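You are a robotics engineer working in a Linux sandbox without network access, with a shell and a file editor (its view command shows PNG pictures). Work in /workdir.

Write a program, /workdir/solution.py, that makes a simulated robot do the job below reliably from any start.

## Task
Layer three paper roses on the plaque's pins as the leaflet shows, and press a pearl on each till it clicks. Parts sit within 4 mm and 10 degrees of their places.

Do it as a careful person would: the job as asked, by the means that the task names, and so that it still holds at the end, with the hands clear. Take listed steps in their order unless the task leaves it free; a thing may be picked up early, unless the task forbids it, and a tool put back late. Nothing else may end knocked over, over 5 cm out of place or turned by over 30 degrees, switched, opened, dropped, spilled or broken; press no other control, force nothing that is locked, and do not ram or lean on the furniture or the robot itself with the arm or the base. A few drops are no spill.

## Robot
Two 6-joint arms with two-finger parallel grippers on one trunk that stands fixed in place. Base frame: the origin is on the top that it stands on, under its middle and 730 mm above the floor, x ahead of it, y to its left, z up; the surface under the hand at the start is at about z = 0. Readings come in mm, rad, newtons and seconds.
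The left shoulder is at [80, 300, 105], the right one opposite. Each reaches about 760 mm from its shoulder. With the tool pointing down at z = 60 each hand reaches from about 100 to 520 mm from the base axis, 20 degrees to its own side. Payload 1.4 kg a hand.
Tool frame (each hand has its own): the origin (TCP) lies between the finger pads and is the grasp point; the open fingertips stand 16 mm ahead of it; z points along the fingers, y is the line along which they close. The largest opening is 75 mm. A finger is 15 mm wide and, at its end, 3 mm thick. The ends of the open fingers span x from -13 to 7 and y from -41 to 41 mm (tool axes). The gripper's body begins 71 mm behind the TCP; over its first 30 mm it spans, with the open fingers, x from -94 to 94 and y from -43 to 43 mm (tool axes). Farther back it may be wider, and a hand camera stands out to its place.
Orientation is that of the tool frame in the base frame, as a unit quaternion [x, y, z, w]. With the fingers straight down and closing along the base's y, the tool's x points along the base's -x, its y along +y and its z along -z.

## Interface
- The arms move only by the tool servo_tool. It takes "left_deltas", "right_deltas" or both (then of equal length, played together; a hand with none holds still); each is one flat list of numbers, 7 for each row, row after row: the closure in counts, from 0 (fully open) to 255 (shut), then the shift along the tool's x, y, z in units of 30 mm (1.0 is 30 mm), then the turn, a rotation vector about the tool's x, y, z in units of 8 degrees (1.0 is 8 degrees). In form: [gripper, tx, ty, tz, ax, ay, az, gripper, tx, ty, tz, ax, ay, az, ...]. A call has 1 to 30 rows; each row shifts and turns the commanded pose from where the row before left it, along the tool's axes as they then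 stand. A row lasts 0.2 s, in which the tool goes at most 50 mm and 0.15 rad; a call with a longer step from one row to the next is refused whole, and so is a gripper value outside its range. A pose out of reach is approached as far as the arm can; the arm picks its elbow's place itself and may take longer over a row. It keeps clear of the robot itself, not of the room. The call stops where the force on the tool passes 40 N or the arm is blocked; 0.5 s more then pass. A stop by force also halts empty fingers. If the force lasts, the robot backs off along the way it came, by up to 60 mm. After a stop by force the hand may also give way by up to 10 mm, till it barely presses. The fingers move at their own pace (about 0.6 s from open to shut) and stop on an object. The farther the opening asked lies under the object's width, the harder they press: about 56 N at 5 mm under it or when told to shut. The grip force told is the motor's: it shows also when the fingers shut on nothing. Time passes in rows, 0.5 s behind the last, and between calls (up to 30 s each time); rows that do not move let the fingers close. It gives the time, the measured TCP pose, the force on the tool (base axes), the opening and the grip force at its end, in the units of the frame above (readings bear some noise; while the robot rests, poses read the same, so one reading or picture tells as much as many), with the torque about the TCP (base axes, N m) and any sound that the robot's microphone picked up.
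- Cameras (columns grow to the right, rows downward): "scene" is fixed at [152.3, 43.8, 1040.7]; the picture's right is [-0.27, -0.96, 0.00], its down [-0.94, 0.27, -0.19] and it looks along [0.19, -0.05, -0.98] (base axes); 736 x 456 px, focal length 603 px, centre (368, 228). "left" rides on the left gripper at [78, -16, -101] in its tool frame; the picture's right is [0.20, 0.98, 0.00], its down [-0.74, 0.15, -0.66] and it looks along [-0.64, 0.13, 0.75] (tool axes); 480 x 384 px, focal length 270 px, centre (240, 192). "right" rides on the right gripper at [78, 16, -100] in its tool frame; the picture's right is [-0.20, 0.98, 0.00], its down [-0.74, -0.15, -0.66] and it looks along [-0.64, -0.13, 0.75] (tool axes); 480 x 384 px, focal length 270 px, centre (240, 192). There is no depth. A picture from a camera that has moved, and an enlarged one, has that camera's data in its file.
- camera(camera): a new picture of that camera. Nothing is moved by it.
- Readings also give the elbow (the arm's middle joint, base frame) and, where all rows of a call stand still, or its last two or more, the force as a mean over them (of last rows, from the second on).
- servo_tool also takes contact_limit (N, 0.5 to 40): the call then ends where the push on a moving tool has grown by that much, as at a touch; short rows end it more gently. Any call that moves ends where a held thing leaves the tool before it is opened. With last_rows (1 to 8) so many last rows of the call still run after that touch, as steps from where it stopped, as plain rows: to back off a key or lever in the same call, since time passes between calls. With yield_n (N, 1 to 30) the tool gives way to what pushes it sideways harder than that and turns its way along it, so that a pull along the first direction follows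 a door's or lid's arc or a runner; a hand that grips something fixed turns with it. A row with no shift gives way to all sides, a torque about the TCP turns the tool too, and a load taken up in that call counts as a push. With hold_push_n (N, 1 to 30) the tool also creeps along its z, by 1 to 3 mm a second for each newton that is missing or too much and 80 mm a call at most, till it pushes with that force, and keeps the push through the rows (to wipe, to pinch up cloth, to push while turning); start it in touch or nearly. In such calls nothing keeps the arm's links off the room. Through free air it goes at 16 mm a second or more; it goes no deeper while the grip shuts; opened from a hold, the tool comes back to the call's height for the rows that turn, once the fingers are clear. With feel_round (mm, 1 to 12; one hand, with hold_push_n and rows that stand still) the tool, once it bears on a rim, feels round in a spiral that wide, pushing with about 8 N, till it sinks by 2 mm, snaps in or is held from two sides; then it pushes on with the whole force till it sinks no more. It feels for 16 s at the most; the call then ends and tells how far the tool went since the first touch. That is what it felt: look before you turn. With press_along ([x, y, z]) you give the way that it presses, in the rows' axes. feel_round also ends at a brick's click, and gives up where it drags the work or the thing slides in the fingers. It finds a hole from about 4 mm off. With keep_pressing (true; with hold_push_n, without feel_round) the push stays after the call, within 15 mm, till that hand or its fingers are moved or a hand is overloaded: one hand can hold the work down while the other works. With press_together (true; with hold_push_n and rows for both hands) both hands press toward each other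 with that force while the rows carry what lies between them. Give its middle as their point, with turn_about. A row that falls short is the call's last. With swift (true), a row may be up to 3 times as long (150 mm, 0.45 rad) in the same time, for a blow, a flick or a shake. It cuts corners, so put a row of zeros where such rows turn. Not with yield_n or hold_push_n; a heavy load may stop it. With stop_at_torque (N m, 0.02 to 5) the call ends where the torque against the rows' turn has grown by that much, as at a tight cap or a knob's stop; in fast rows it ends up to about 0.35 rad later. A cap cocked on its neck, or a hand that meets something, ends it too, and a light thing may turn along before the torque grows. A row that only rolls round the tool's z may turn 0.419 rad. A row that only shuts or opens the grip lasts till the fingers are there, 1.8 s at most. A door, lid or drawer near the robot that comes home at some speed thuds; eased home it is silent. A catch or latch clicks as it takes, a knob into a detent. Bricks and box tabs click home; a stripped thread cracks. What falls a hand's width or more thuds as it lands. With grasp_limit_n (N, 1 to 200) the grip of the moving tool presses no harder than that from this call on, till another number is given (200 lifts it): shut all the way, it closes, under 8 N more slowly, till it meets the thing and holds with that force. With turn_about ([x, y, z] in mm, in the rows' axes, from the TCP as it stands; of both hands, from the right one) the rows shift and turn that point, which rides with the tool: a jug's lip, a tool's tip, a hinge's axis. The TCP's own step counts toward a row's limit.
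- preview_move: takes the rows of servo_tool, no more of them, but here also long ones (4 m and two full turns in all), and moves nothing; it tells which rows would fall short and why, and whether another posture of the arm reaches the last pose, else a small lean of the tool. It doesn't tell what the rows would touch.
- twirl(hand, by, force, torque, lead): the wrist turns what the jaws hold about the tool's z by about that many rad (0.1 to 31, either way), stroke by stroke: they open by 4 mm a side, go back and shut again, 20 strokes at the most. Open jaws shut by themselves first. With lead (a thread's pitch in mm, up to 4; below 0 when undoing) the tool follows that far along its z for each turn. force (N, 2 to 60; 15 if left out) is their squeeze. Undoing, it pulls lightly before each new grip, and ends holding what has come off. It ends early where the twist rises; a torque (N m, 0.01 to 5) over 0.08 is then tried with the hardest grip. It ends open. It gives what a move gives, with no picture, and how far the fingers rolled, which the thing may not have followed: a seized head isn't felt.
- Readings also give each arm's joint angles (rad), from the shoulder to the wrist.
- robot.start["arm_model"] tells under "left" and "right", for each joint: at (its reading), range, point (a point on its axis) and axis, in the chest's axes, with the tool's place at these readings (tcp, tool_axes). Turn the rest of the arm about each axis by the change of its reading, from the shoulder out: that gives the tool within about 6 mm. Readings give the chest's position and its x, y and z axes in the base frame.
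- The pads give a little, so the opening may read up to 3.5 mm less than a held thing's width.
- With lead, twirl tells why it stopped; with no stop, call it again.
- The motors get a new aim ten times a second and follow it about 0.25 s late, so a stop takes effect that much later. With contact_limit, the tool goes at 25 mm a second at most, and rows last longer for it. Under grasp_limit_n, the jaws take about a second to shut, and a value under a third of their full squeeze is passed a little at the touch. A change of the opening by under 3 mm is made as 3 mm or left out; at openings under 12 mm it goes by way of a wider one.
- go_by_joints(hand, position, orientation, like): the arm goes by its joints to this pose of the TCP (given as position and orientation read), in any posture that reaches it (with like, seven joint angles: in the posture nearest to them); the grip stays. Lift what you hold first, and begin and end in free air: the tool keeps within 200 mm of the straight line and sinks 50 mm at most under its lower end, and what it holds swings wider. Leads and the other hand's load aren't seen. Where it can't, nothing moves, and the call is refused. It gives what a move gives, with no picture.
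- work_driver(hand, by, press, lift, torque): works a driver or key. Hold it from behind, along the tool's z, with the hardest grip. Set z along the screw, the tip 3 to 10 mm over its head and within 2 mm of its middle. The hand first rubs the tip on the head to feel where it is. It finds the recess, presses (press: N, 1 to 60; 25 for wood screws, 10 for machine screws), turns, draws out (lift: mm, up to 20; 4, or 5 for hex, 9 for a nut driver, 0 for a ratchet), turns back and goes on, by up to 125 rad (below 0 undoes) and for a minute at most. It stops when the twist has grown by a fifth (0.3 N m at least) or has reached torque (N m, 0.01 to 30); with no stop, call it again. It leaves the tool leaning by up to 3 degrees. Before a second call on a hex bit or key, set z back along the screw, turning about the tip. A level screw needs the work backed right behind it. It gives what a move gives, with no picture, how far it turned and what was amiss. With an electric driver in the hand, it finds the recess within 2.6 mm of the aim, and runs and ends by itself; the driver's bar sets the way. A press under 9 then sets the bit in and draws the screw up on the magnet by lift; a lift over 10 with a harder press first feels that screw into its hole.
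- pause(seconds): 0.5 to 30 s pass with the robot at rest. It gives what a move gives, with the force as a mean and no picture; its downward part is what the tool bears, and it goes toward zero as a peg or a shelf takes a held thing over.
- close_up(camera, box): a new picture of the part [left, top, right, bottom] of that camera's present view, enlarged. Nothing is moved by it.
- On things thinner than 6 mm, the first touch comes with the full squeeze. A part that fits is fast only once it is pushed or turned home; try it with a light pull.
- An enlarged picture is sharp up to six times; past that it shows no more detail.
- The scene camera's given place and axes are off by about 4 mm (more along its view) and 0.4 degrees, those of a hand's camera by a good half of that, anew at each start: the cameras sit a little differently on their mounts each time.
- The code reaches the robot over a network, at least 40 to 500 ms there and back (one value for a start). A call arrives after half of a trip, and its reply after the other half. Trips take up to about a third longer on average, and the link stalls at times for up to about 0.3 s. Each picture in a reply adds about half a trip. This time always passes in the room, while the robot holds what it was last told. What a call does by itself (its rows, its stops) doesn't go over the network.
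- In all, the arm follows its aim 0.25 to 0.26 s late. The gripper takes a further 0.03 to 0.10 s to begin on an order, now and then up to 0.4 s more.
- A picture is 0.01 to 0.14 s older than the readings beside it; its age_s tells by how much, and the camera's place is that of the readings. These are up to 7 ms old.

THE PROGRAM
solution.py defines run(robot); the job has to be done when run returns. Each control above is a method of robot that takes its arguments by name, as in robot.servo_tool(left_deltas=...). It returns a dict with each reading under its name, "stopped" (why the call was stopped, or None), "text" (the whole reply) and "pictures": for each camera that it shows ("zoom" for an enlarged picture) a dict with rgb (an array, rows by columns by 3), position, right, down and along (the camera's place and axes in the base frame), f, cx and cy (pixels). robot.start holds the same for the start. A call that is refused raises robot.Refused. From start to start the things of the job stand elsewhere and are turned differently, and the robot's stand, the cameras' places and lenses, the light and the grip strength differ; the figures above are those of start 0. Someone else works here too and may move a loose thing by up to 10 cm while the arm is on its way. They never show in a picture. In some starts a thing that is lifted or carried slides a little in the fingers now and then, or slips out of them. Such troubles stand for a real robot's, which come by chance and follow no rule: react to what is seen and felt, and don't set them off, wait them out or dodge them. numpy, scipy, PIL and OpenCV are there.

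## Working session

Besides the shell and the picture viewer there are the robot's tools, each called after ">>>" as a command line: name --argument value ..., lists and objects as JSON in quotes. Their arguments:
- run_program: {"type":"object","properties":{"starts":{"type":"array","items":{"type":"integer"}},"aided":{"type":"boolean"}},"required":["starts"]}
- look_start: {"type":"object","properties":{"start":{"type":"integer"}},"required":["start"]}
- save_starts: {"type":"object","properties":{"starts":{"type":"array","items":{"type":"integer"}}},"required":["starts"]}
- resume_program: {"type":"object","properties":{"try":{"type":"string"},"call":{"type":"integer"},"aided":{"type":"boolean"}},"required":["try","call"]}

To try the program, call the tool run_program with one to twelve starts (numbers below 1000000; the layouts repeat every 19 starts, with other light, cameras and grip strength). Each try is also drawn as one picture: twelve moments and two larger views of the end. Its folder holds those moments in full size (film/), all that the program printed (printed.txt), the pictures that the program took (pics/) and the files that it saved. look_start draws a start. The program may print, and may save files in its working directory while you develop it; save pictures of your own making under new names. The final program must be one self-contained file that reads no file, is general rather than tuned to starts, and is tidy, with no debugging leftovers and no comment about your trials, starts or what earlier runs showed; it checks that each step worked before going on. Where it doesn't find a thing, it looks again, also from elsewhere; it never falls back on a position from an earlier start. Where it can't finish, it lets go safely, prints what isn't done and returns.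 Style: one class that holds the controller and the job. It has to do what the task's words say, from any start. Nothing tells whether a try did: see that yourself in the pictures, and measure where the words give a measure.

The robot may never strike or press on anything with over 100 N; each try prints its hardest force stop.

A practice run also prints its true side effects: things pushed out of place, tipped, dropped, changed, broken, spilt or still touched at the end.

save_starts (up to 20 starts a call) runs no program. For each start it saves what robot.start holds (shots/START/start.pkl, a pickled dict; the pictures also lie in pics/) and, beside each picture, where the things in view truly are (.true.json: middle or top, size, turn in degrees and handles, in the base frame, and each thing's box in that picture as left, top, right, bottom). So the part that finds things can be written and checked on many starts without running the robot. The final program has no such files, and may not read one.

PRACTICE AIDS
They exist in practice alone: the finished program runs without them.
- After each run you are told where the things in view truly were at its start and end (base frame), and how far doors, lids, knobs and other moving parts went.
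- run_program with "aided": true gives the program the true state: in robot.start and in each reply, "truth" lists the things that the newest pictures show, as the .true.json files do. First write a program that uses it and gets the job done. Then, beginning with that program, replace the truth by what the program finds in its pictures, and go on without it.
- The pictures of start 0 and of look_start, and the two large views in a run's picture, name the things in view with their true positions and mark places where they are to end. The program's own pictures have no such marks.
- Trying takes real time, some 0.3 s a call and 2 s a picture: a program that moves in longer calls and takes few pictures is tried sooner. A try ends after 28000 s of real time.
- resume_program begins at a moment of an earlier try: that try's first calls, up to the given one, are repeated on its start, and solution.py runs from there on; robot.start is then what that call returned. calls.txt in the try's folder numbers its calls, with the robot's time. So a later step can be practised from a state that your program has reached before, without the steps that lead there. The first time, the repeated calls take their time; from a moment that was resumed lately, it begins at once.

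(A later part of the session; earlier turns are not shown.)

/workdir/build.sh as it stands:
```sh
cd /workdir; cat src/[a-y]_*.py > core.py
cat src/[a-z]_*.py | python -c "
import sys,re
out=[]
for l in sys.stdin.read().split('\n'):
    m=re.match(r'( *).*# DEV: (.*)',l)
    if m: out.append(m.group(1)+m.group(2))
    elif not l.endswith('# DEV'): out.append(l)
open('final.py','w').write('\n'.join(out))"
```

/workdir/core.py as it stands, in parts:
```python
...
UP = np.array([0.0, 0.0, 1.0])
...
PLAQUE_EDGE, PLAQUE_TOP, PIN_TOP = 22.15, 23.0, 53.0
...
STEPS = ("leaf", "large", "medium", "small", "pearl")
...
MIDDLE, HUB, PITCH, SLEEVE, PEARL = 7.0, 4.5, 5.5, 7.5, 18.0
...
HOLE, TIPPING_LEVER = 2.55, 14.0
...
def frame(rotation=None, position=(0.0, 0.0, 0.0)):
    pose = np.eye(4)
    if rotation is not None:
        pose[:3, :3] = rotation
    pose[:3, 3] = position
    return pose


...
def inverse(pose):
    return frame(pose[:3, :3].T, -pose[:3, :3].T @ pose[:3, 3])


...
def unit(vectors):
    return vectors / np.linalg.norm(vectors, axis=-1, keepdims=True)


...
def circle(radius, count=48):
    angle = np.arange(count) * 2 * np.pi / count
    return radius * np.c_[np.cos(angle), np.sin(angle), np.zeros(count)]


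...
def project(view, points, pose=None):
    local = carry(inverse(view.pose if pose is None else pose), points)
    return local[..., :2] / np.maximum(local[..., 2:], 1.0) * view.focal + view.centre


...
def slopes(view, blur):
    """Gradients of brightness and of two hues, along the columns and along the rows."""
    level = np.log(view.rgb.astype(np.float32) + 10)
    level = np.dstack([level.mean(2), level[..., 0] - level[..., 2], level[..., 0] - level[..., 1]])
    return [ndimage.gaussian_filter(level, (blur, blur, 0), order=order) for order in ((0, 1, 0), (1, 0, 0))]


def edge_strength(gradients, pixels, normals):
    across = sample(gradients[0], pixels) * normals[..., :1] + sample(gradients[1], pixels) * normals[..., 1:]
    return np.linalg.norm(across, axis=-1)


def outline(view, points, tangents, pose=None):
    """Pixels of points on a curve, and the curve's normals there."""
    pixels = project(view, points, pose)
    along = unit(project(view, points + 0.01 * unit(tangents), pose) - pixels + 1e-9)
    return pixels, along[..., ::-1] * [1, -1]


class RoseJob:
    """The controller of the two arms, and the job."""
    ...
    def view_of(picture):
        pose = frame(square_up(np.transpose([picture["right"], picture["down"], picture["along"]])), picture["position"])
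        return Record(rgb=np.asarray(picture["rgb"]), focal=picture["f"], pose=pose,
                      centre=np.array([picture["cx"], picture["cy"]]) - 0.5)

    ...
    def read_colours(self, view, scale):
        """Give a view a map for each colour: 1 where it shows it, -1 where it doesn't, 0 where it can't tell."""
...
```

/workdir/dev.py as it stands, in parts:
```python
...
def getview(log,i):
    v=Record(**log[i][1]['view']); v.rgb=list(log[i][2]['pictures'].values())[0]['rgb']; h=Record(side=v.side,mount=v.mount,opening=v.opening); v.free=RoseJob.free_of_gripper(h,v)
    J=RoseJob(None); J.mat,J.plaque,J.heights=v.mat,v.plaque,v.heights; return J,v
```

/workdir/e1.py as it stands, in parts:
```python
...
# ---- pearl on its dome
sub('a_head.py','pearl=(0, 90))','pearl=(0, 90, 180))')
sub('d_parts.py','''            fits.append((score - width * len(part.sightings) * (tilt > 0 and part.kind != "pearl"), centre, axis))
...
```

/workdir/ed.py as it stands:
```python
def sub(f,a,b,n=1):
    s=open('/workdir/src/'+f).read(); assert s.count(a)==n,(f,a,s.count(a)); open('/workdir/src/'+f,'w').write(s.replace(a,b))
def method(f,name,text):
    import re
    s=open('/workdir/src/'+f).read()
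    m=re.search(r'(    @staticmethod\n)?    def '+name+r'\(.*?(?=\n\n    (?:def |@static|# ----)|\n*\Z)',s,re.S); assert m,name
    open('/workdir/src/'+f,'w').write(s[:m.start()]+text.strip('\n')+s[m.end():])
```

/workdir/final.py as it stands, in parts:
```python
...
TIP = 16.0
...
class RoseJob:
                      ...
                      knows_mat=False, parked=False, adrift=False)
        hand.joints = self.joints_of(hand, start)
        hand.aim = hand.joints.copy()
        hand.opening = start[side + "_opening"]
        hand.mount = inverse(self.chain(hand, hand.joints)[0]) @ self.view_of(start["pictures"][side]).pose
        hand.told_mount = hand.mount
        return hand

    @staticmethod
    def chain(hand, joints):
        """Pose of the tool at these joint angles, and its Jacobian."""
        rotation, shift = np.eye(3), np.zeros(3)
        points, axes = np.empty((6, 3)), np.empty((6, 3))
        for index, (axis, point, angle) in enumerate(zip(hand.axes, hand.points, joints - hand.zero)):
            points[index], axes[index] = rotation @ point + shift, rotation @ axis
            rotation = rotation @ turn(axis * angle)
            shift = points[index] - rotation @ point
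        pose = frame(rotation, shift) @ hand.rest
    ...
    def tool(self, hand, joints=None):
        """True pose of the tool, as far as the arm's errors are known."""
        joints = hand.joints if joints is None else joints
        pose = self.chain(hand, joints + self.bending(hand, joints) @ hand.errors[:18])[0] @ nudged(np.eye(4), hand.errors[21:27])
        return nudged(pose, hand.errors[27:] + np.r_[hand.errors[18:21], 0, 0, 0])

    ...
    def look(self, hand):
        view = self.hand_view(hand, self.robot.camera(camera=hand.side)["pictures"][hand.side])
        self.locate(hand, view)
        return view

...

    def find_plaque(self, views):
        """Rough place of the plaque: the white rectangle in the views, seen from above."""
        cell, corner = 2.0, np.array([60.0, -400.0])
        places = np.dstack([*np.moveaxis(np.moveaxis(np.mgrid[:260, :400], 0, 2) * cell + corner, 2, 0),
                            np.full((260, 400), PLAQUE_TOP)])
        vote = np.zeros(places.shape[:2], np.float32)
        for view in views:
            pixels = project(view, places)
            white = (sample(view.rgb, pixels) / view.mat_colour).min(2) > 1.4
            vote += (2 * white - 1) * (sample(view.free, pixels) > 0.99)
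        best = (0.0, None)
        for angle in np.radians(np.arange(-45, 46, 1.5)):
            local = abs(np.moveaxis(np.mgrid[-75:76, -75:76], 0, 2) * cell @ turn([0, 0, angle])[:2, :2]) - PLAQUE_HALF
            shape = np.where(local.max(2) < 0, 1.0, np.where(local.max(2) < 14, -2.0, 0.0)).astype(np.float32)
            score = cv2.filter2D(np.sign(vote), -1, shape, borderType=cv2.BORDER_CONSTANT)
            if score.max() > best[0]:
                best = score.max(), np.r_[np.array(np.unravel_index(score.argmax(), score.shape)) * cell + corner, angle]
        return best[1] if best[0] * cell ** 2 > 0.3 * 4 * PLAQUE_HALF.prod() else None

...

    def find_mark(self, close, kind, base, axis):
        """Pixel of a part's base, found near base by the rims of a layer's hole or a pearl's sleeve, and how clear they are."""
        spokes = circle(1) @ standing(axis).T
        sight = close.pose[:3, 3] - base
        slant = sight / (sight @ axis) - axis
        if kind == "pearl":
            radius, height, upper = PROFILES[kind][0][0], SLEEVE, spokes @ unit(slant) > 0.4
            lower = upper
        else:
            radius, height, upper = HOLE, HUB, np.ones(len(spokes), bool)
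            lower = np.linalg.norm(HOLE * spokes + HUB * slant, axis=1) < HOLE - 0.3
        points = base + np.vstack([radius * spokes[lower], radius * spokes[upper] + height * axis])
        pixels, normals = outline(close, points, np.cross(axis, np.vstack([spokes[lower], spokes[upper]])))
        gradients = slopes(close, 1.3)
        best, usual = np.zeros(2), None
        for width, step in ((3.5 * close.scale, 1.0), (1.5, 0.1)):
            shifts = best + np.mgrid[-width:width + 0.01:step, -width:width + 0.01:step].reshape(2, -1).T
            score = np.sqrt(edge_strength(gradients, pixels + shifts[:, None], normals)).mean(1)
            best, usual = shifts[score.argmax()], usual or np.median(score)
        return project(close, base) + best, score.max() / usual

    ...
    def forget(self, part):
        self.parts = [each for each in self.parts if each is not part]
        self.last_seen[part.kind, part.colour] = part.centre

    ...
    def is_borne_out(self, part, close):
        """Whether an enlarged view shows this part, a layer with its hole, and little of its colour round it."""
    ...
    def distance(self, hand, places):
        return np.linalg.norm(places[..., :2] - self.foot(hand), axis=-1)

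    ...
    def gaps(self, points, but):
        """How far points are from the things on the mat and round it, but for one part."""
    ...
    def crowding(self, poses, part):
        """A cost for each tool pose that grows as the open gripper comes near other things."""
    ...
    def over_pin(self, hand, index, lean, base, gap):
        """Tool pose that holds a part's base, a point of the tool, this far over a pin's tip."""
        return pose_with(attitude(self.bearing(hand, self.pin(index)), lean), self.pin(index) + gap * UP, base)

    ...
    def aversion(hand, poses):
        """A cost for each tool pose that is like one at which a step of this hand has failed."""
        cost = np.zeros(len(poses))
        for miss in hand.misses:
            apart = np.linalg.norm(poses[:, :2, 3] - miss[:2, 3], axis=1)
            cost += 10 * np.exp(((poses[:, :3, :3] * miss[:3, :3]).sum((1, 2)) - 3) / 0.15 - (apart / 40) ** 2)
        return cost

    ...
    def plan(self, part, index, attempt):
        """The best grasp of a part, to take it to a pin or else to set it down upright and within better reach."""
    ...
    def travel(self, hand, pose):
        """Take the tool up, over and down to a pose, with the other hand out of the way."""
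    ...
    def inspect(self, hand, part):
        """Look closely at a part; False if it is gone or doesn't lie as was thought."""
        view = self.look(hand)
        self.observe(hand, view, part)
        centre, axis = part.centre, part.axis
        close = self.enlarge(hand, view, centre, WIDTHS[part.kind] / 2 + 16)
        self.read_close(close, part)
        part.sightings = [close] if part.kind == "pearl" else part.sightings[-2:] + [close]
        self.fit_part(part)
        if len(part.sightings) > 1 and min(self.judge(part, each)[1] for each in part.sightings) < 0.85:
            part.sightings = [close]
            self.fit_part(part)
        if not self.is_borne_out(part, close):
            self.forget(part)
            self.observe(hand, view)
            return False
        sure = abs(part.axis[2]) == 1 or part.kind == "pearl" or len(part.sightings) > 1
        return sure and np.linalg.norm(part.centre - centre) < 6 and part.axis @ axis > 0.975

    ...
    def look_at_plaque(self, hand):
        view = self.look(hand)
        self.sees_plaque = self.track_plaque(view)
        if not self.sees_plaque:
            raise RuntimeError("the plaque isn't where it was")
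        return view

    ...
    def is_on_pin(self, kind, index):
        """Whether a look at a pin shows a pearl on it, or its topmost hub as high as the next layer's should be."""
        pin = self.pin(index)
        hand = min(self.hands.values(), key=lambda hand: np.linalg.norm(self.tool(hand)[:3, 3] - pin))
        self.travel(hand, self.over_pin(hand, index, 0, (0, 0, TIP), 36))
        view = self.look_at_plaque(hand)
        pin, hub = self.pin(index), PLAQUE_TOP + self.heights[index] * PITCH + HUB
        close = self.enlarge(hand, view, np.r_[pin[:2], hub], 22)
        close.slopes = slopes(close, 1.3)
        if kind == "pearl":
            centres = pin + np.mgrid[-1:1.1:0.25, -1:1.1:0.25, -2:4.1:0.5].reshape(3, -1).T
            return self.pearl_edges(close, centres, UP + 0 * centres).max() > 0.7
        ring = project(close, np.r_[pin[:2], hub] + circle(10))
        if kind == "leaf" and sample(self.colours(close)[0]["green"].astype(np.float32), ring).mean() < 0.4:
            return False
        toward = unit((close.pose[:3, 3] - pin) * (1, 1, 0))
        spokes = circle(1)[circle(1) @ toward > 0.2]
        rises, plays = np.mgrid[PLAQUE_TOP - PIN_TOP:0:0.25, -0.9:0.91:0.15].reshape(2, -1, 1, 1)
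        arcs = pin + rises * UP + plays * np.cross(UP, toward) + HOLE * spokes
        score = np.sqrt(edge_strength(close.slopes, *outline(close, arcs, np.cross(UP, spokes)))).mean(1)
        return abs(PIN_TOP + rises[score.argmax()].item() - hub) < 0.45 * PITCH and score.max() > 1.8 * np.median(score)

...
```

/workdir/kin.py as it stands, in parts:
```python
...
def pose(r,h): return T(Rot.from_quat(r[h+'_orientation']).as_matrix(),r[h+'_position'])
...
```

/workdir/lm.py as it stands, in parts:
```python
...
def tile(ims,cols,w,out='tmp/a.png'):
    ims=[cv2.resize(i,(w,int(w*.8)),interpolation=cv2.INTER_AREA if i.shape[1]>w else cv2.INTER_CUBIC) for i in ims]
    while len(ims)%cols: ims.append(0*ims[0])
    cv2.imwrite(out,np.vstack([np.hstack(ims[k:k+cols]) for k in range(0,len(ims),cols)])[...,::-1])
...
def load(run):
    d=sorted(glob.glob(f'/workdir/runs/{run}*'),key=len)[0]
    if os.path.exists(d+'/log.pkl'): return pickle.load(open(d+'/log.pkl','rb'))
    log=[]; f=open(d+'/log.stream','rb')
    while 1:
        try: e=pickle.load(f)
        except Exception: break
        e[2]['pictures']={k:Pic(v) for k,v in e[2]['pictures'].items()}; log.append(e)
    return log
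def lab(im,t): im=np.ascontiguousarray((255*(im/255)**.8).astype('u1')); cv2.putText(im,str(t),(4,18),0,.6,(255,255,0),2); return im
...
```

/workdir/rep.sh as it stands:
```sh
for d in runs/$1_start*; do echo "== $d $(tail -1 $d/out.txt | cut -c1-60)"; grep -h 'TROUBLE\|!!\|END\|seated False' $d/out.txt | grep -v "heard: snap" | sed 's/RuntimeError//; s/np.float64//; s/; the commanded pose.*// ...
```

```bash
cd /workdir; python lm.py 030_start128 4 400 635 648 661 674 2>&1 | tail -3; sed -n 1,72p dev.py | cut -c1-260
```

```text
import sys,pickle,time,traceback; sys.path.insert(0,'/workdir')
from core import *
np.set_printoptions(precision=2,suppress=True,linewidth=220)
def pack(r):
    r=dict(r); r['pictures']={k:dict(v,rgb=None,jpg=cv2.imencode('.jpg',np.asarray(v['rgb'])[...,::-1],[cv2.IMWRITE_JPEG_QUALITY,97,cv2.IMWRITE_JPEG_SAMPLING_FACTOR,cv2.IMWRITE_JPEG_SAMPLING_FACTOR_444])[1].tobytes()) for k,v in (r.get('pictures') or {}).items
def unjpg(b): return np.ascontiguousarray(cv2.imdecode(np.frombuffer(b,np.uint8),1)[...,::-1])
class Spy:
    def __init__(s,robot): s.r=robot; s.start=robot.start; s.Refused=robot.Refused; s.log=[('start',{},robot.start)]; s.out=open('out.txt','w',buffering=1); s.clock=0; s.tag=None; s.budget=400; s.f=open('log.stream','wb'); s.done=0
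    def __getattr__(s,n):
        def f(**k):
            if len(s.log)>s.budget: raise KeyboardInterrupt('budget')
            s.save()
            try: r=getattr(s.r,n)(**k)
            except s.Refused as e: s.p('   !! refused',n,e); raise
            s.log.append((n,dict(k,tag=s.tag),pack(r))); s.clock=r.get('clock',s.clock)
            extra=[l for l in r['text'].split('\n') if not l.startswith(('clock','left_','right_','chest','left joints allow','right joints allow'))]
            if n not in('camera','close_up') and (r['stopped'] or extra): s.p('   !!',n,r['stopped'],extra)
            return r
        return f
    def p(s,*a): print(f'[{len(s.log)-1:3d} {s.clock:5.0f}]',*[round(float(x),2) if isinstance(x,(float,np.floating)) else x for x in a],file=s.out)
    def save(s):
        while s.done<len(s.log): pickle.dump(s.log[s.done],s.f); s.log[s.done]=None; s.done+=1
        s.f.flush()
rad=np.radians
def bearing(H,p): return np.arctan2(p[1]-H.points[0,1],p[0]-H.points[0,0])
def held(R,tip,off=(0,0,TIP)): return frame(R,np.asarray(tip,float)-R@off)
def desc(p): return f"{p.kind} {p.colour} {p.centre.round(1)} tilt {np.degrees(np.arccos(p.axis[2])):.0f} az {np.degrees(np.arctan2(p.axis[1],p.axis[0])):.0f} n{len(p.sightings)} q{np.round(getattr(p,'quality',0),2)}"
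def pdesc(J,pl):
    R=pl.pose[:3,:3]; return f"{pl.hand.side} head {np.degrees(np.arctan2(-R[0,1],R[1,1])):.0f} (bear {np.degrees(J.bearing(pl.hand,pl.part.centre)):.0f} r {J.distance(pl.hand,pl.part.centre):.0f}) lean {np.degrees(pl.lean):.0f} end {None if pl.end is None els

class Dev(RoseJob):
    def stash(s,v,**k):
        s.robot.log[-1][1]['view']={**{a:b for a,b in vars(v).items() if a not in('free','maps','on_grid','rgb','slopes','bright')},'grid':len(getattr(v,'on_grid',())),'mat':s.mat,'plaque':s.plaque,'heights':list(s.heights),**k}; v.call=len(s.robot.log)-1
    def look(s,h):
        v=super().look(h); s.stash(v,tool=s.tool(h),mount=h.mount,opening=h.opening); return v
    def enlarge(s,h,v,p,r):
        z=super().enlarge(h,v,p,r); s.stash(z,point=p,tool=s.tool(h),mount=h.mount,opening=h.opening,why=sys._getframe(1).f_code.co_name,load=h.load and h.load.part.kind); return z
    def name_blob(s,close,kinds,colour,centre):
        old=list(s.parts); super().name_blob(close,kinds,colour,centre); new=[p for p in s.parts if not any(p is q for q in old)]
        s.robot.p('   unnamed',kinds,colour,centre.round()) if not new else s.robot.p('   found',desc(new[0]),'REPLACES' if len(old)==len(s.parts) else '')
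    def trouble(s,e): s.robot.p('TROUBLE',repr(e),[f.name for f in traceback.extract_tb(e.__traceback__)][2:])
    def add(s,kind,index):
        s.robot.p('=====',kind,index); s.robot.tag=(kind,index); return super().add(kind,index)
    def plan(s,*a):
        t=time.process_time(); pl=super().plan(*a); s.robot.p('plan',desc(pl.part),'|',pdesc(s,pl),f'{time.process_time()-t:.1f}s'); return pl
    def inspect(s,h,p):
        r=super().inspect(h,p); s.robot.p('  inspect',r,desc(p)); return r
    def grip(s,pl):
        super().grip(pl)
    def set_grip(s,h,o,rows=1,**k):
        a=s.tool(h); super().set_grip(h,o,rows,**k)
        if k: s.robot.p('  grip opening',h.opening,'tipz',carry(a,(0,0,TIP))[2],'moved',s.tool(h)[:3,3]-a[:3,3])
    def put_down(s,pl):
        s.robot.p('  put_down'); super().put_down(pl); s.robot.p('  put at',s.last_seen[pl.part.kind,pl.part.colour])
    def centre_on(s,pl,base,middle):
        n=len(s.robot.log); r=super().centre_on(pl,base,middle); s.robot.p('  centred',len(s.robot.log)-n,'calls; aim',np.array(middle),'at',carry(inverse(s.tool(pl.hand)),r),'moved',(r-base)[:2],'clarity',pl.clarity); return r
    def held_info(s,pl,before,rise,push):
        s.robot.p('  hold',pl.base,'rise',rise,'push',push,'clarity',pl.clarity)
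    def slide(s,pl,v):
        try: return super().slide(pl,v)
        finally: s.robot.p('  check',getattr(pl,'slid',None),'base-pin',carry(s.tool(pl.hand),pl.base)-s.pin(pl.index),'axis',np.degrees((s.tool(pl.hand)[:3,:3]@pl.axis)[:2]),'open',pl.hand.opening)
    def line_up(s,h,point,index,offset,gap,tol):
        n=len(s.robot.log); super().line_up(h,point,index,offset,gap,tol); s.robot.p('  lined',len(s.robot.log)-n,'calls',carry(s.tool(h),point)-s.pin(index),'plaque',s.plaque*[1,1,57.3])
    def sink(s,h,point,height):
        n=len(s.robot.log); super().sink(h,point,height); s.robot.p('  sunk',len(s.robot.log)-n,'calls',carry(s.tool(h),point)[2]-height,'r',s.distance(h,s.tool(h)[:3,3]))
    def bear_down(s,h,most,thru):
        a=s.tool(h)[:3,3]; super().bear_down(h,most,thru); s.robot.p('  bore',most,s.tool(h)[:3,3]-a,'clicked',s.has_clicked)
    def track_plaque(s,v):
        a=s.plaque; r=super().track_plaque(v)
        if not r or np.linalg.norm((s.plaque-a)*[1,1,100])>1: s.robot.p('   plaque',r,(s.plaque-a)*[1,1,57.3],v.plaque_fit)
        return r
    def is_on_pin(s,*a):
```

View /workdir/tmp/a.png

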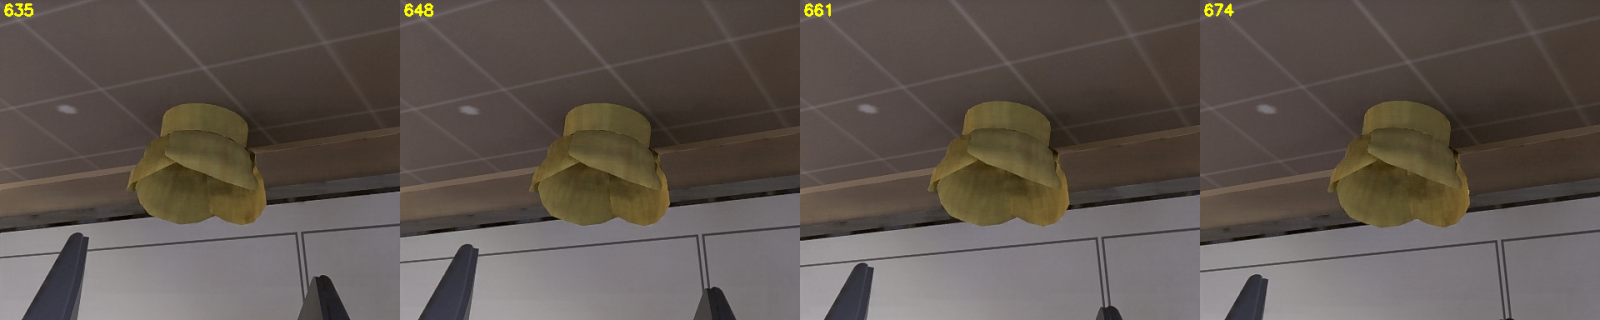

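```bash
cd /workdir; cat > t99.py <<'E'
from dev import *
from lm import *
log=load('030_start128')
ims=[]
for i in (635,648,674):
    J,v=getview(log,i); J.read_colours(v,v.scale)
    lv=np.log((cv2.GaussianBlur(v.rgb.astype(np.float32),(0,0),.8)+4)/(v.mat_colour+4)); red=lv[...,0]-lv[...,1]; blue=lv[...,2]-lv[...,1]; light=lv.mean(2)
    print(i,v.mat_colour,[(v.rgb[y,x].tolist(),round(float(red[y,x]),2),round(float(blue[y,x]),2),round(float(light[y,x]),2)) for x,y in((245,140),(250,185),(200,235),(290,240),(100,100),(400,60))])
    m=v.maps['yellow']; ims.append(lab(np.dstack([(m>0)*255,v.rgb[...,1],(m==0)*255]).astype('u1'),i))
tile(ims,3,400)
E
python t99.py; sed -n '/def enlarge/,/return close/p' src/c_see.py
```

```text
635 [80.83 68.83 61.7 ] [([67, 60, 31], -0.05, -0.49, -0.29), ([68, 58, 33], -0.01, -0.41, -0.29), ([74, 63, 31], -0.0, -0.53, -0.26), ([80, 64, 28], 0.07, -0.65, -0.27), ([64, 53, 51], 0.02, 0.07, -0.22), ([63, 52, 48], 0.02, 0.02, -0.26)]
648 [77.15 65.16 57.  ] [([83, 74, 41], -0.05, -0.43, -0.05), ([69, 59, 34], -0.0, -0.39, -0.23), ([78, 69, 36], -0.03, -0.48, -0.13), ([75, 61, 26], 0.05, -0.63, -0.25), ([62, 51, 49], 0.02, 0.09, -0.18), ([61, 50, 46], 0.03, 0.05, -0.24)]
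674 [75.5 62.5 57. ] [([79, 70, 37], -0.06, -0.5, -0.08), ([76, 65, 37], -0.03, -0.44, -0.12), ([78, 67, 35], -0.03, -0.54, -0.16), ([80, 64, 30], 0.03, -0.65, -0.19), ([62, 52, 50], -0.01, 0.05, -0.16), ([53, 42, 38], 0.03, -0.02, -0.35)]
    def enlarge(self, hand, view, point, radius):
        """An enlarged picture round a point of the view that the hand still has."""
        size = np.array(view.rgb.shape[1::-1], float)
        half = size / size[1] * max(radius * view.focal / np.linalg.norm(point - view.pose[:3, 3]), size[1] / 12)
        middle = np.clip(project(view, point), half, size - half)
        box = np.r_[middle - half, middle + half].round().tolist()
        close = self.hand_view(hand, self.robot.close_up(camera=hand.side, box=box)["pictures"]["zoom"])
        close.scale = close.focal / np.linalg.norm(point - view.pose[:3, 3])
        close.free = self.free_of_gripper(hand, close)
        left, top, right, bottom = map(int, box)
        gain = np.median(close.rgb, (0, 1)) / np.median(view.rgb[top:bottom, left:right], (0, 1))
        close.mat_colour = view.mat_colour * gain
        return close
```

View /workdir/tmp/a.png

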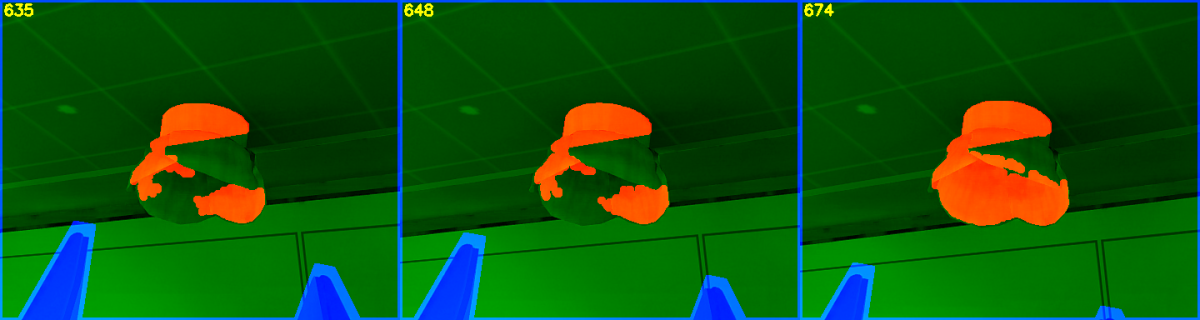

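```bash
cd /workdir; cat > t100.py <<'E'
from dev import *
from lm import *
import glob
rows=[]
for d in sorted(glob.glob('runs/0[23][0-9]_start*')):
    if d[5:8]<'026' or not os.path.exists(d+'/log.stream'): continue
    log=load(d[5:])
    for i,e in enumerate(log):
        v=e[1].get('view')
        if v and v.get('why')=='is_on_pin' and e[1]['tag'] and e[1]['tag'][0] in STEPS[:4]:
            J,close=getview(log,i); kind,index=e[1]['tag']
            pin,hub=J.pin(index),PLAQUE_TOP+J.heights[index]*PITCH+HUB
            close.slopes=slopes(close,1.3)
            toward=unit((close.pose[:3,3]-pin)*(1,1,0)); spokes=circle(1)[circle(1)@toward>.2]
            rises,plays=np.mgrid[PLAQUE_TOP-PIN_TOP:0:.25,-.9:.91:.15].reshape(2,-1,1,1)
            arcs=pin+rises*UP+plays*np.cross(UP,toward)+HOLE*spokes
            score=np.sqrt(edge_strength(close.slopes,*outline(close,arcs,np.cross(UP,spokes)))).mean(1)
            ex=PIN_TOP+rises.ravel()-hub; a=score.argmax(); b=(score*(ex<.6*PITCH)).argmax()
            rows.append((ex[a],ex[b],score[b]/np.median(score)))
            if a!=b or abs(ex[a])>1.6: print(d,i,kind,ex[a],round(score[a]/np.median(score),2),'->',ex[b],round(score[b]/np.median(score),2),flush=True)
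print(len(rows))
E
timeout 550 python t100.py
```

```text
runs/026_start6 253 leaf -3.75 1.76 -> -3.75 1.76
runs/026_start901 447 large 1.75 3.06 -> 1.75 3.06
runs/027_start106 481 medium -6.0 2.93 -> -6.0 2.93
runs/027_start106 745 small -6.25 3.2 -> -6.25 3.2
runs/027_start107 668 small -5.5 3.61 -> -5.5 3.61
runs/027_start109 352 large -5.25 2.54 -> -5.25 2.54
runs/027_start109 432 large -5.25 2.63 -> -5.25 2.63
runs/027_start109 478 large -5.25 2.7 -> -5.25 2.7
runs/027_start109 525 large -5.25 2.5 -> -5.25 2.5
runs/029_start115 274 large -4.5 3.03 -> -4.5 3.03
runs/029_start118 171 leaf -3.25 1.91 -> -3.25 1.91
runs/029_start120 256 leaf -2.25 2.55 -> -2.25 2.55
runs/029_start121 436 medium 2.0 6.65 -> 2.0 6.65
runs/030_start120 229 leaf -3.75 1.83 -> -3.75 1.83
runs/030_start120 280 leaf -2.25 2.56 -> -2.25 2.56
runs/030_start120 407 large -5.0 3.0 -> -5.0 3.0
runs/030_start120 560 medium -5.75 3.01 -> -5.75 3.01
runs/030_start123 630 small -5.75 3.35 -> -5.75 3.35
runs/030_start125 524 medium -5.75 2.95 -> -5.75 2.95
runs/030_start126 293 leaf -2.5 1.84 -> -2.5 1.84
runs/030_start126 652 small -6.0 4.04 -> -6.0 4.04
runs/030_start128 513 medium 4.75 3.06 -> -13.25 2.02
runs/030_start129 175 leaf -2.0 2.46 -> -2.0 2.46
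runs/030_start129 206 leaf -2.75 1.77 -> -2.75 1.77
runs/030_start129 439 medium -5.75 3.67 -> -5.75 3.67
461
```

```bash
cd /workdir; cat > t101.py <<'E'
from dev import *
from lm import *
ims=[]
for run,i in (('030_start128',513),('030_start128',568),('029_start121',436),('030_start129',175),('029_start120',256),('030_start120',280)):
    log=load(run); J,close=getview(log,i); kind,index=log[i][1]['tag']
    pin,hub=J.pin(index),PLAQUE_TOP+J.heights[index]*PITCH+HUB
    im=lab(close.rgb,f'{run[4:]} {i}')
    for z,r,c in ((PIN_TOP,.8,(255,0,0)),(hub,HOLE,(255,0,255))):
        for p in project(close,np.r_[pin[:2],z]+circle(r,24)): cv2.circle(im,tuple(int(x) for x in p.round()),1,c,-1)
    ims.append(im[60:330,70:410].copy()); print(run,i,log[i-1][1]['view'].get('grid'),log[i-1][1]['view']['plaque'],J.plaque,(close.pose[:3,3]-pin).round())
tile(ims,3,450)
E
python t101.py
```

```text
030_start128 513 280 [319.75  -9.84   0.  ] [319.81  -9.88   0.  ] [-74.  69. 142.]
030_start128 568 215 [319.81  -9.88   0.  ] [319.86 -10.14   0.  ] [-71. -34. 152.]
029_start121 436 215 [340.01 -49.81   0.  ] [339.93 -49.78   0.  ] [-70.  40. 146.]
030_start129 175 189 [339.87  10.26  -0.  ] [339.89  10.4   -0.  ] [-62. -42. 150.]
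029_start120 256 260 [220.   110.74   0.  ] [219.96 110.63   0.  ] [-53. -59. 144.]
030_start120 280 265 [219.96 110.7    0.  ] [219.96 110.56   0.  ] [-52. -61. 144.]
```

View /workdir/tmp/a.png

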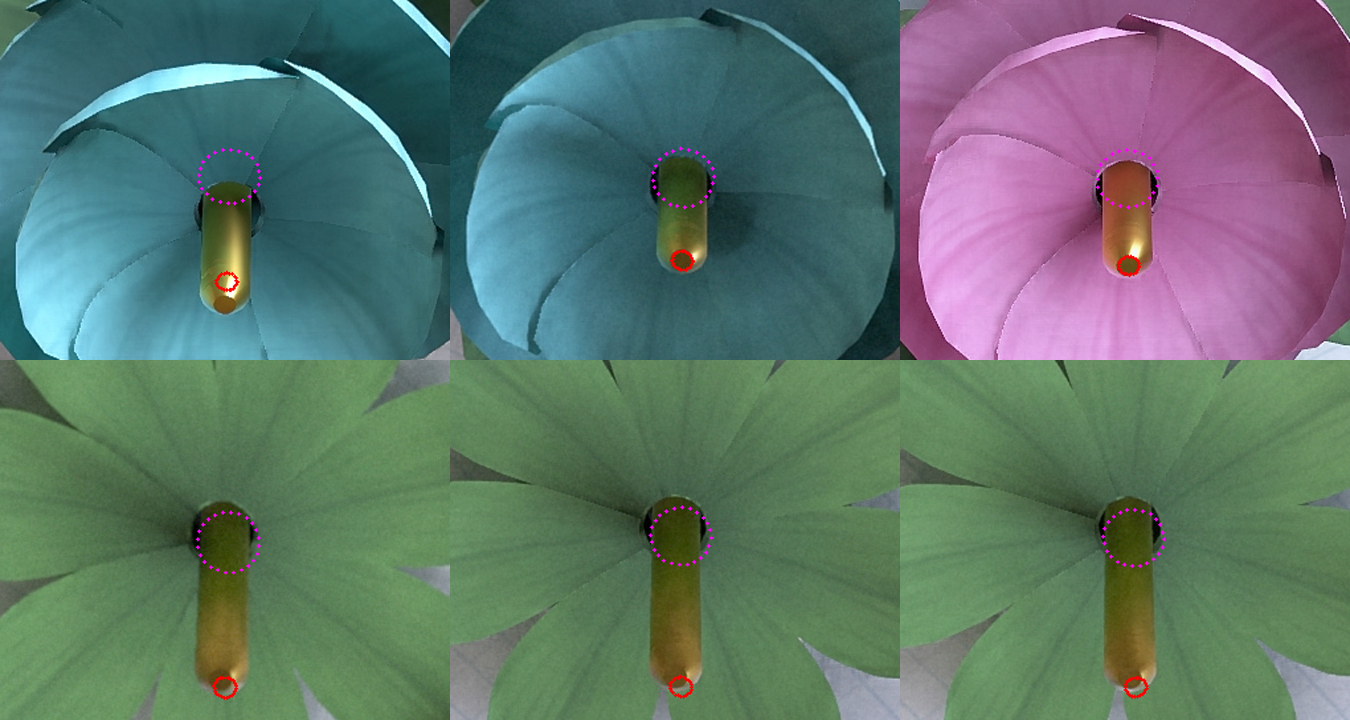

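```bash
cd /workdir; cat > t102.py <<'E'
from dev import *
from lm import *
import glob
log=load('030_start128')
for i in range(509,514):
    e=log[i]; p=list(e[2]['pictures'].values())
    print(i,e[0],e[2].get('clock'),e[2]['left_position'],(p[0]['position'],p[0].get('age_s')) if p else '', list(p[0].keys()) if i==512 else '')
allm=[]
for d in sorted(glob.glob('runs/030_start*')):
    log=load(d[5:]); m=[]
    for i,e in enumerate(log):
        if e[0]=='camera' and log[i-1][0]=='servo_tool':
            s=e[1]['camera']; a=np.array(log[i-1][2][s+'_position']); b=np.array(e[2][s+'_position'])
            n=np.array(log[i+1][2][s+'_position']) if i+1<len(log) and log[i+1][0]=='close_up' else b
            m.append((np.linalg.norm(a-b),np.linalg.norm(n-b),e[2]['clock']-log[i-1][2]['clock']))
    m=np.array(m); print(d,len(m),'dt',np.median(m[:,2]).round(2),'move before',np.percentile(m[:,0],[50,90,99,100]),(m[:,0]>.5).sum(),'after',np.percentile(m[:,1],[50,90,99,100]))
E
timeout 550 python t102.py; echo leaf; grep -h "seated" runs/0{26,27,29,30}_start*/out.txt | sed 's/np.float64//; s/[(),]/ /g; s/.*seated//' | awk 'NF==4{printf "%s %.2f %.1f %.2f\n",$1,$2,$3,$4}' > tmp/o1; sort -k4,4n tmp/o1 | head -12 | tr '\n' ';'; echo; sort -k3,3n tmp/o1 | head -12| tr '\n' ';'; echo; echo petals;  grep -h "seated True" runs/0{26,27,29,30}_start*/out.txt | sed 's/np.float64//; s/[(),]/ /g; s/.*seated//' | awk 'NF==3{printf "%.2f\n",$3}' | sort -n | head -8 | tr '\n' ' '; echo pearls; grep -h "seated" runs/0{26,27,29,30}_start*/out.txt | sed 's/.*seated//' | awk 'NF==2' | sort -k2,2n | head -12 | tr '\n' ';'
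```

```text
509 servo_tool 630.1 [337.9, -85.0, 71.8]  
510 servo_tool 632.3 [339.1, -85.8, 108.3]  
511 servo_tool 634.1 [336.9, -82.8, 108.8]  
leaf
False -0.25 2.8 0.00;False -0.25 3.0 0.00;False -1.25 2.7 0.00;False -2.00 2.5 0.00;False 0.25 3.1 0.00;True -0.25 2.8 0.92;True -0.25 2.8 0.92;True -0.25 2.9 0.92;True -0.25 2.9 0.92;True -0.25 3.4 0.92;True -0.50 2.6 0.92;True -0.50 2.7 0.92;
True 0.50 2.4 0.94;True 1.25 2.4 0.94;False -2.00 2.5 0.00;True -0.75 2.5 0.92;True -1.00 2.5 0.92;True -2.00 2.5 0.92;True 0.00 2.5 0.94;True 0.00 2.5 0.94;True -0.25 2.6 0.93;True -0.50 2.6 0.92;True -0.50 2.6 0.94;True -0.50 2.6 0.94;
petals
2.15 2.23 2.30 2.35 2.42 2.46 2.46 2.46 pearls
 False 0.32 ; False 0.32 ; True 0.83 ; True 0.84 ; True 0.84 ; True 0.85 ; True 0.85 ; True 0.86 ; True 0.86 ; True 0.86 ; True 0.86 ; True 0.91 ;Traceback (most recent call last):
  File "/workdir/t102.py", line 7, in <module>
    print(i,e[0],e[2].get('clock'),e[2]['left_position'],(p[0]['position'],p[0].get('age_s')) if p else '', list(p[0].keys()) if i==512 else '')
                                   ~~~~^^^^^^^^^^^^^^^^^
KeyError: 'left_position'
```

```bash
cd /workdir; cat > t102.py <<'E'
from dev import *
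from lm import *
import glob
log=load('030_start128')
for i in (507,508,512,513):
    e=log[i]; p=list(e[2]['pictures'].values())
    print(i,e[0],e[2].get('clock'),p[0]['position'],p[0].get('age_s'), [k for k in e[2]] if i==512 else '', e[2]['text'][:200] if i==512 else '')
for d in sorted(glob.glob('runs/030_start*')):
    log=load(d[5:]); m=[]
    for i,e in enumerate(log):
        if e[0]=='camera' and log[i-1][0]=='servo_tool':
            s=e[1]['camera']; r=log[i-1][2]
            h=RoseJob.view_of(log[0][2]['pictures'][s]).pose
            T=lambda r: frame(Rotation.from_quat(r[s+'_orientation']).as_matrix(),r[s+'_position'])
            c=np.array(e[2]['pictures'][s]['position']); a=(T(r)@inverse(T(log[0][2]))@h)[:3,3]
            n=np.array(log[i+1][2]['pictures']['zoom']['position']) if i+1<len(log) and log[i+1][0]=='close_up' else c
            m.append((np.linalg.norm(a-c),np.linalg.norm(n-c),i))
    m=np.array(m); print(d,len(m),'move before',np.percentile(m[:,0],[50,90,99,100]),(m[:,0]>1).sum(),'after',np.percentile(m[:,1],[50,90,99,100]),m[m[:,2]==512])
E
timeout 550 python t102.py
```

```text
507 camera None [266.4 -12.3 150.7] 0.118  
508 close_up None [266.4 -12.3 150.7] 0.114  
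512 camera None [269.1 -10.1 190.4] 0.112 ['stopped', 'text', 'taken', 'pictures'] taken
513 close_up None [269.2 -10.1 190.3] 0.118  
runs/030_start120 246 move before [0.56 0.88 1.13 1.26] 10 after [0.   0.05 0.14 0.28] [[  0.48   0.   512.  ]]
runs/030_start123 246 move before [0.46 0.77 1.1  1.44] 4 after [0.   0.1  0.12 0.14] []
runs/030_start124 233 move before [0.51 0.78 1.1  1.18] 4 after [0.   0.1  0.14 0.2 ] [[  0.48   0.   512.  ]]
runs/030_start125 268 move before [0.46 0.83 1.18 1.39] 14 after [0.   0.03 0.14 0.22] []
runs/030_start126 238 move before [0.43 0.86 1.2  1.34] 15 after [0.   0.1  0.14 0.32] []
runs/030_start127 229 move before [0.37 0.66 1.21 1.6 ] 5 after [0.   0.1  0.16 0.3 ] []
runs/030_start128 260 move before [0.46 0.78 0.96 1.24] 2 after [0.   0.1  0.15 0.24] [[  1.24   0.14 512.  ]]
runs/030_start129 242 move before [0.58 0.86 1.01 1.23] 4 after [0.   0.1  0.21 0.24] []
```

```bash
cd /workdir; cp -r src tmp/src030; python - <<'E'
from ed import sub
sub('src/g_hold.py','''        """Whether a look at a pin shows a pearl on it, or its topmost hub as high as the next layer's should be."""
        pin = self.pin(index)
        hand = min(self.hands.values(), key=lambda hand: np.linalg.norm(self.tool(hand)[:3, 3] - pin))
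        self.travel(hand, self.over_pin(hand, index, 0, (0, 0, TIP), 36))
        view = self.look_at_plaque(hand)
''','''        """Whether the hand that is nearer to a pin sees this part on it, at a first or a second look."""
        hand = min(self.hands.values(), key=lambda hand: np.linalg.norm(self.tool(hand)[:3, 3] - self.pin(index)))
        self.travel(hand, self.over_pin(hand, index, 0, (0, 0, TIP), 36))
        return any(self.sees_on_pin(hand, kind, index) for _ in range(2))

    def sees_on_pin(self, hand, kind, index):
        """Whether a look at a pin shows a pearl on it, or its topmost hub as high as the next layer's should be."""
        view = self.look_at_plaque(hand)
''')
sub('src/g_hold.py','''        return abs(PIN_TOP + rises[score.argmax()].item() - hub) < 0.45 * PITCH and score.max() > 1.8 * np.median(score)''',
'''        tolerance = PITCH * (0.7 if kind == "leaf" else 0.45)
        return abs(PIN_TOP + rises[score.argmax()].item() - hub) < tolerance and score.max() > 1.8 * np.median(score)''')
sub('src/g_hold.py','''        if not self.is_borne_out(part, close):
            self.forget(part)
''','''        if not self.is_borne_out(part, close):
            hand.misses.append(hand.goal)
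            self.forget(part)
''')
E
grep -n "misses" src/*.py | cut -c1-170; sh build.sh; awk 'length>135{print length": "$0}' final.py; grep -h "inspect False" runs/0{29,30}_start*/out.txt | cut -c1-120
```

```text
src/b_arm.py:27:                      grip=0, load=None, goal=None, misses=[], middle=0.0, mat_colour=np.array([120.0, 100.0, 100.0]),
src/e_plan.py:81:        for miss in hand.misses:
src/h_job.py:47:            misses = sum(np.linalg.norm(miss[:2, 3] - part.centre[:2]) < 20 for hand in self.hands.values() for miss in hand.misses)
src/h_job.py:48:            return self.distance(server, part.centre) - 150 * (part.axis[2] == 1) + 200 * misses
src/h_job.py:90:                        hand.misses, hand.adrift = hand.misses + [hand.goal], True
136: FIRST_LOOKS = ((360, -20, 115, 0), (370, -45, 115, 0), (210, -65, 115, -8), (140, -35, 110, -10), (140, 25, 125, -5), (250, 15, 135, 0))
136:         return np.maximum(5.5 - gaps.min(1), 0) ** 2 + np.clip(beside_mat.max(1), 0, 30) / 3 + (np.maximum(85 - wrist_room, 0) / 5) ** 2
141:         cost = ((45 - room) / 12) ** 2 + np.maximum(self.distance(server, spots) - 370, 0) / 15 + abs(self.distance(hand, spots) - 290) / 100
136:         cost = np.tile(cost, len(twists)) + np.repeat(twists ** 2, len(spots)) + self.crowding(poses, part) + self.aversion(hand, poses)
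[528   818]   inspect False small yellow [ 515.8 -108.6   16. ] tilt 0 az -0 n1 q[0.98 0.47 0.   0.  ]
[848  1230]   inspect False pearl white [ 352.5 -119.5   15.9] tilt 90 az -70 n1 q[0.95 0.29 0.   0.53]
[473   811]   inspect False medium teal [269.2 241.1  20.3] tilt 52 az -30 n1 q[1. 0. 0. 0.]
[696  1069]   inspect False small teal [ 279.8 -117.4   18.8] tilt 61 az 46 n1 q[1. 0. 0. 0.]
[664   930]   inspect False small teal [ 516.8 -154.2   16. ] tilt 0 az 0 n2 q[0.99 0.98 0.   0.  ]
[748  1058]   inspect False pearl white [ 571.2 -292.6    9. ] tilt 115 az 179 n1 q[0.99 0.8  0.   0.89]
[597   741]   inspect False small pink [527.3  10.8  16. ] tilt 0 az -0 n2 q[1.   0.99 0.   0.  ]
[180   268]   inspect False leaf green [481.4 190.1  35. ] tilt 122 az -156 n1 q[1.   0.03 0.1  0.  ]
[853  1268]   inspect False pearl white [ 560.6 -326.     6.9] tilt 90 az 115 n1 q[0.99 0.78 0.   0.68]
[877  1318]   inspect False pearl white [ 361.6 -272.7   15.9] tilt 90 az 167 n1 q[0.99 0.98 0.   0.88]
[635   829]   inspect False small yellow [ 515.9 -108.7   16. ] tilt 0 az 0 n1 q[0.99 0.53 0.   0.  ]
[648   865]   inspect False small yellow [ 515.5 -108.6   16. ] tilt 0 az 180 n1 q[0.96 0.51 0.   0.  ]
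[661   901]   inspect False small yellow [ 515.8 -108.6   16. ] tilt 0 az -180 n1 q[0.99 0.59 0.   0.  ]Traceback (most recent call last):
  File "<stdin>", line 2, in <module>
  File "/workdir/ed.py", line 2, in sub
    s=open('/workdir/src/'+f).read(); assert s.count(a)==n,(f,a,s.count(a)); open('/workdir/src/'+f,'w').write(s.replace(a,b))
      ~~~~^^^^^^^^^^^^^^^^^^^
FileNotFoundError: [Errno 2] No such file or directory: '/workdir/src/src/g_hold.py'
```

```bash
cd /workdir; python - <<'E'
from ed import sub
sub('g_hold.py','''        """Whether a look at a pin shows a pearl on it, or its topmost hub as high as the next layer's should be."""
        pin = self.pin(index)
        hand = min(self.hands.values(), key=lambda hand: np.linalg.norm(self.tool(hand)[:3, 3] - pin))
        self.travel(hand, self.over_pin(hand, index, 0, (0, 0, TIP), 36))
        view = self.look_at_plaque(hand)
''','''        """Whether the hand that is nearer to a pin sees this part on it, at a first or a second look."""
        hand = min(self.hands.values(), key=lambda hand: np.linalg.norm(self.tool(hand)[:3, 3] - self.pin(index)))
        self.travel(hand, self.over_pin(hand, index, 0, (0, 0, TIP), 36))
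        return any(self.sees_on_pin(hand, kind, index) for _ in range(2))

    def sees_on_pin(self, hand, kind, index):
        """Whether a look at a pin shows a pearl on it, or its topmost hub as high as the next layer's should be."""
        view = self.look_at_plaque(hand)
''')
sub('g_hold.py','''        return abs(PIN_TOP + rises[score.argmax()].item() - hub) < 0.45 * PITCH and score.max() > 1.8 * np.median(score)''',
'''        tolerance = PITCH * (0.7 if kind == "leaf" else 0.45)
        return abs(PIN_TOP + rises[score.argmax()].item() - hub) < tolerance and score.max() > 1.8 * np.median(score)''')
sub('g_hold.py','''        if not self.is_borne_out(part, close):
            self.forget(part)
''','''        if not self.is_borne_out(part, close):
            hand.misses.append(hand.goal)
            self.forget(part)
''')
sub('a_head.py','''(210, -65, 115, -8), (140, -35, 110, -10), (140, 25''','''(210, -65, 115, -8),
               (140, -35, 110, -10), (140, 25''')
sub('e_plan.py','''        return np.maximum(5.5 - gaps.min(1), 0) ** 2 + np.clip(beside_mat.max(1), 0, 30) / 3 + (np.maximum(85 - wrist_room, 0) / 5) ** 2''',
'''        return (np.maximum(5.5 - gaps.min(1), 0) ** 2 + np.clip(beside_mat.max(1), 0, 30) / 3
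                + (np.maximum(85 - wrist_room, 0) / 5) ** 2)''')
sub('e_plan.py','''        cost = ((45 - room) / 12) ** 2 + np.maximum(self.distance(server, spots) - 370, 0) / 15 + abs(self.distance(hand, spots) - 290) / 100
        cost += np.linalg.norm(spots - self.pin(plan.index), axis=1) / 150
''','''        cost = ((45 - room) / 12) ** 2 + np.maximum(self.distance(server, spots) - 370, 0) / 15
        cost += abs(self.distance(hand, spots) - 290) / 100 + np.linalg.norm(spots - self.pin(plan.index), axis=1) / 150
''')
sub('e_plan.py','''        cost = np.tile(cost, len(twists)) + np.repeat(twists ** 2, len(spots)) + self.crowding(poses, part) + self.aversion(hand, poses)
''','''        cost = np.tile(cost, len(twists)) + np.repeat(twists ** 2, len(spots))
        cost += self.crowding(poses, part) + self.aversion(hand, poses)
''')
E
sh build.sh; awk 'length>135{print length": "$0}' final.py; grep -c DEV final.py
python - <<'E'
import ast,re
src=open('/workdir/final.py').read(); t=ast.parse(src)
names=[n.name for n in ast.walk(t) if isinstance(n,ast.FunctionDef)]+[x.id for n in t.body if isinstance(n,ast.Assign) for tt in n.targets for x in ast.walk(tt) if isinstance(x,ast.Name)]
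print('used once only:',[n for n in names if len(re.findall(r'\b'+n+r'\b',src))<2])
st={n.attr for n in ast.walk(t) if isinstance(n,ast.Attribute) and isinstance(n.ctx,ast.Store)}; ld={n.attr for n in ast.walk(t) if isinstance(n,ast.Attribute) and isinstance(n.ctx,ast.Load)}
print('attrs never read:',st-ld)
for f in ast.walk(t):
    if isinstance(f,ast.FunctionDef):
        s={n.id for n in ast.walk(f) if isinstance(n,ast.Name) and isinstance(n.ctx,ast.Store)}|{a.arg for a in f.args.args}; l={n.id for n in ast.walk(f) if isinstance(n,ast.Name) and isinstance(n.ctx,ast.Load)}
        if s-l-{'_'}: print(f.name,s-l-{'_'})
print([n.name for n in t.body if isinstance(n,ast.ClassDef)], re.findall(r'open\(|pickle|truth|import \w+',src))
E
cp final.py solution.py
```

```text
0
used once only: ['__init__']
attrs never read: set()
find_plaque {'self'}
find_mark {'self'}
['RoseJob'] ['import suppress', 'import SimpleNamespace', 'import cv2', 'import numpy', 'import ndimage', 'import Rotation']
```

```bash
cd /workdir; python - <<'E'
from ed import sub
import glob
for f in glob.glob('src/*.py'):
    s=open(f).read()
    t=s.replace("    def find_plaque(self, views):","    @staticmethod\n    def find_plaque(views):").replace("    def find_mark(self, close,","    @staticmethod\n    def find_mark(close,")
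    if t!=s: open(f,'w').write(t); print(f)
E
sh build.sh; cp final.py solution.py; cd /tmp && python -c "
import importlib.util as u; s=u.spec_from_file_location('s','/workdir/solution.py'); m=u.module_from_spec(s); s.loader.exec_module(m); print(m.run)"; md5sum /workdir/solution.py
```

```text
src/c_see.py
src/d_hole.py
<function run at 0x7f3256170fe0>
d8f4a91c483ab7793f124a27e5e3f8c6  /workdir/solution.py
```

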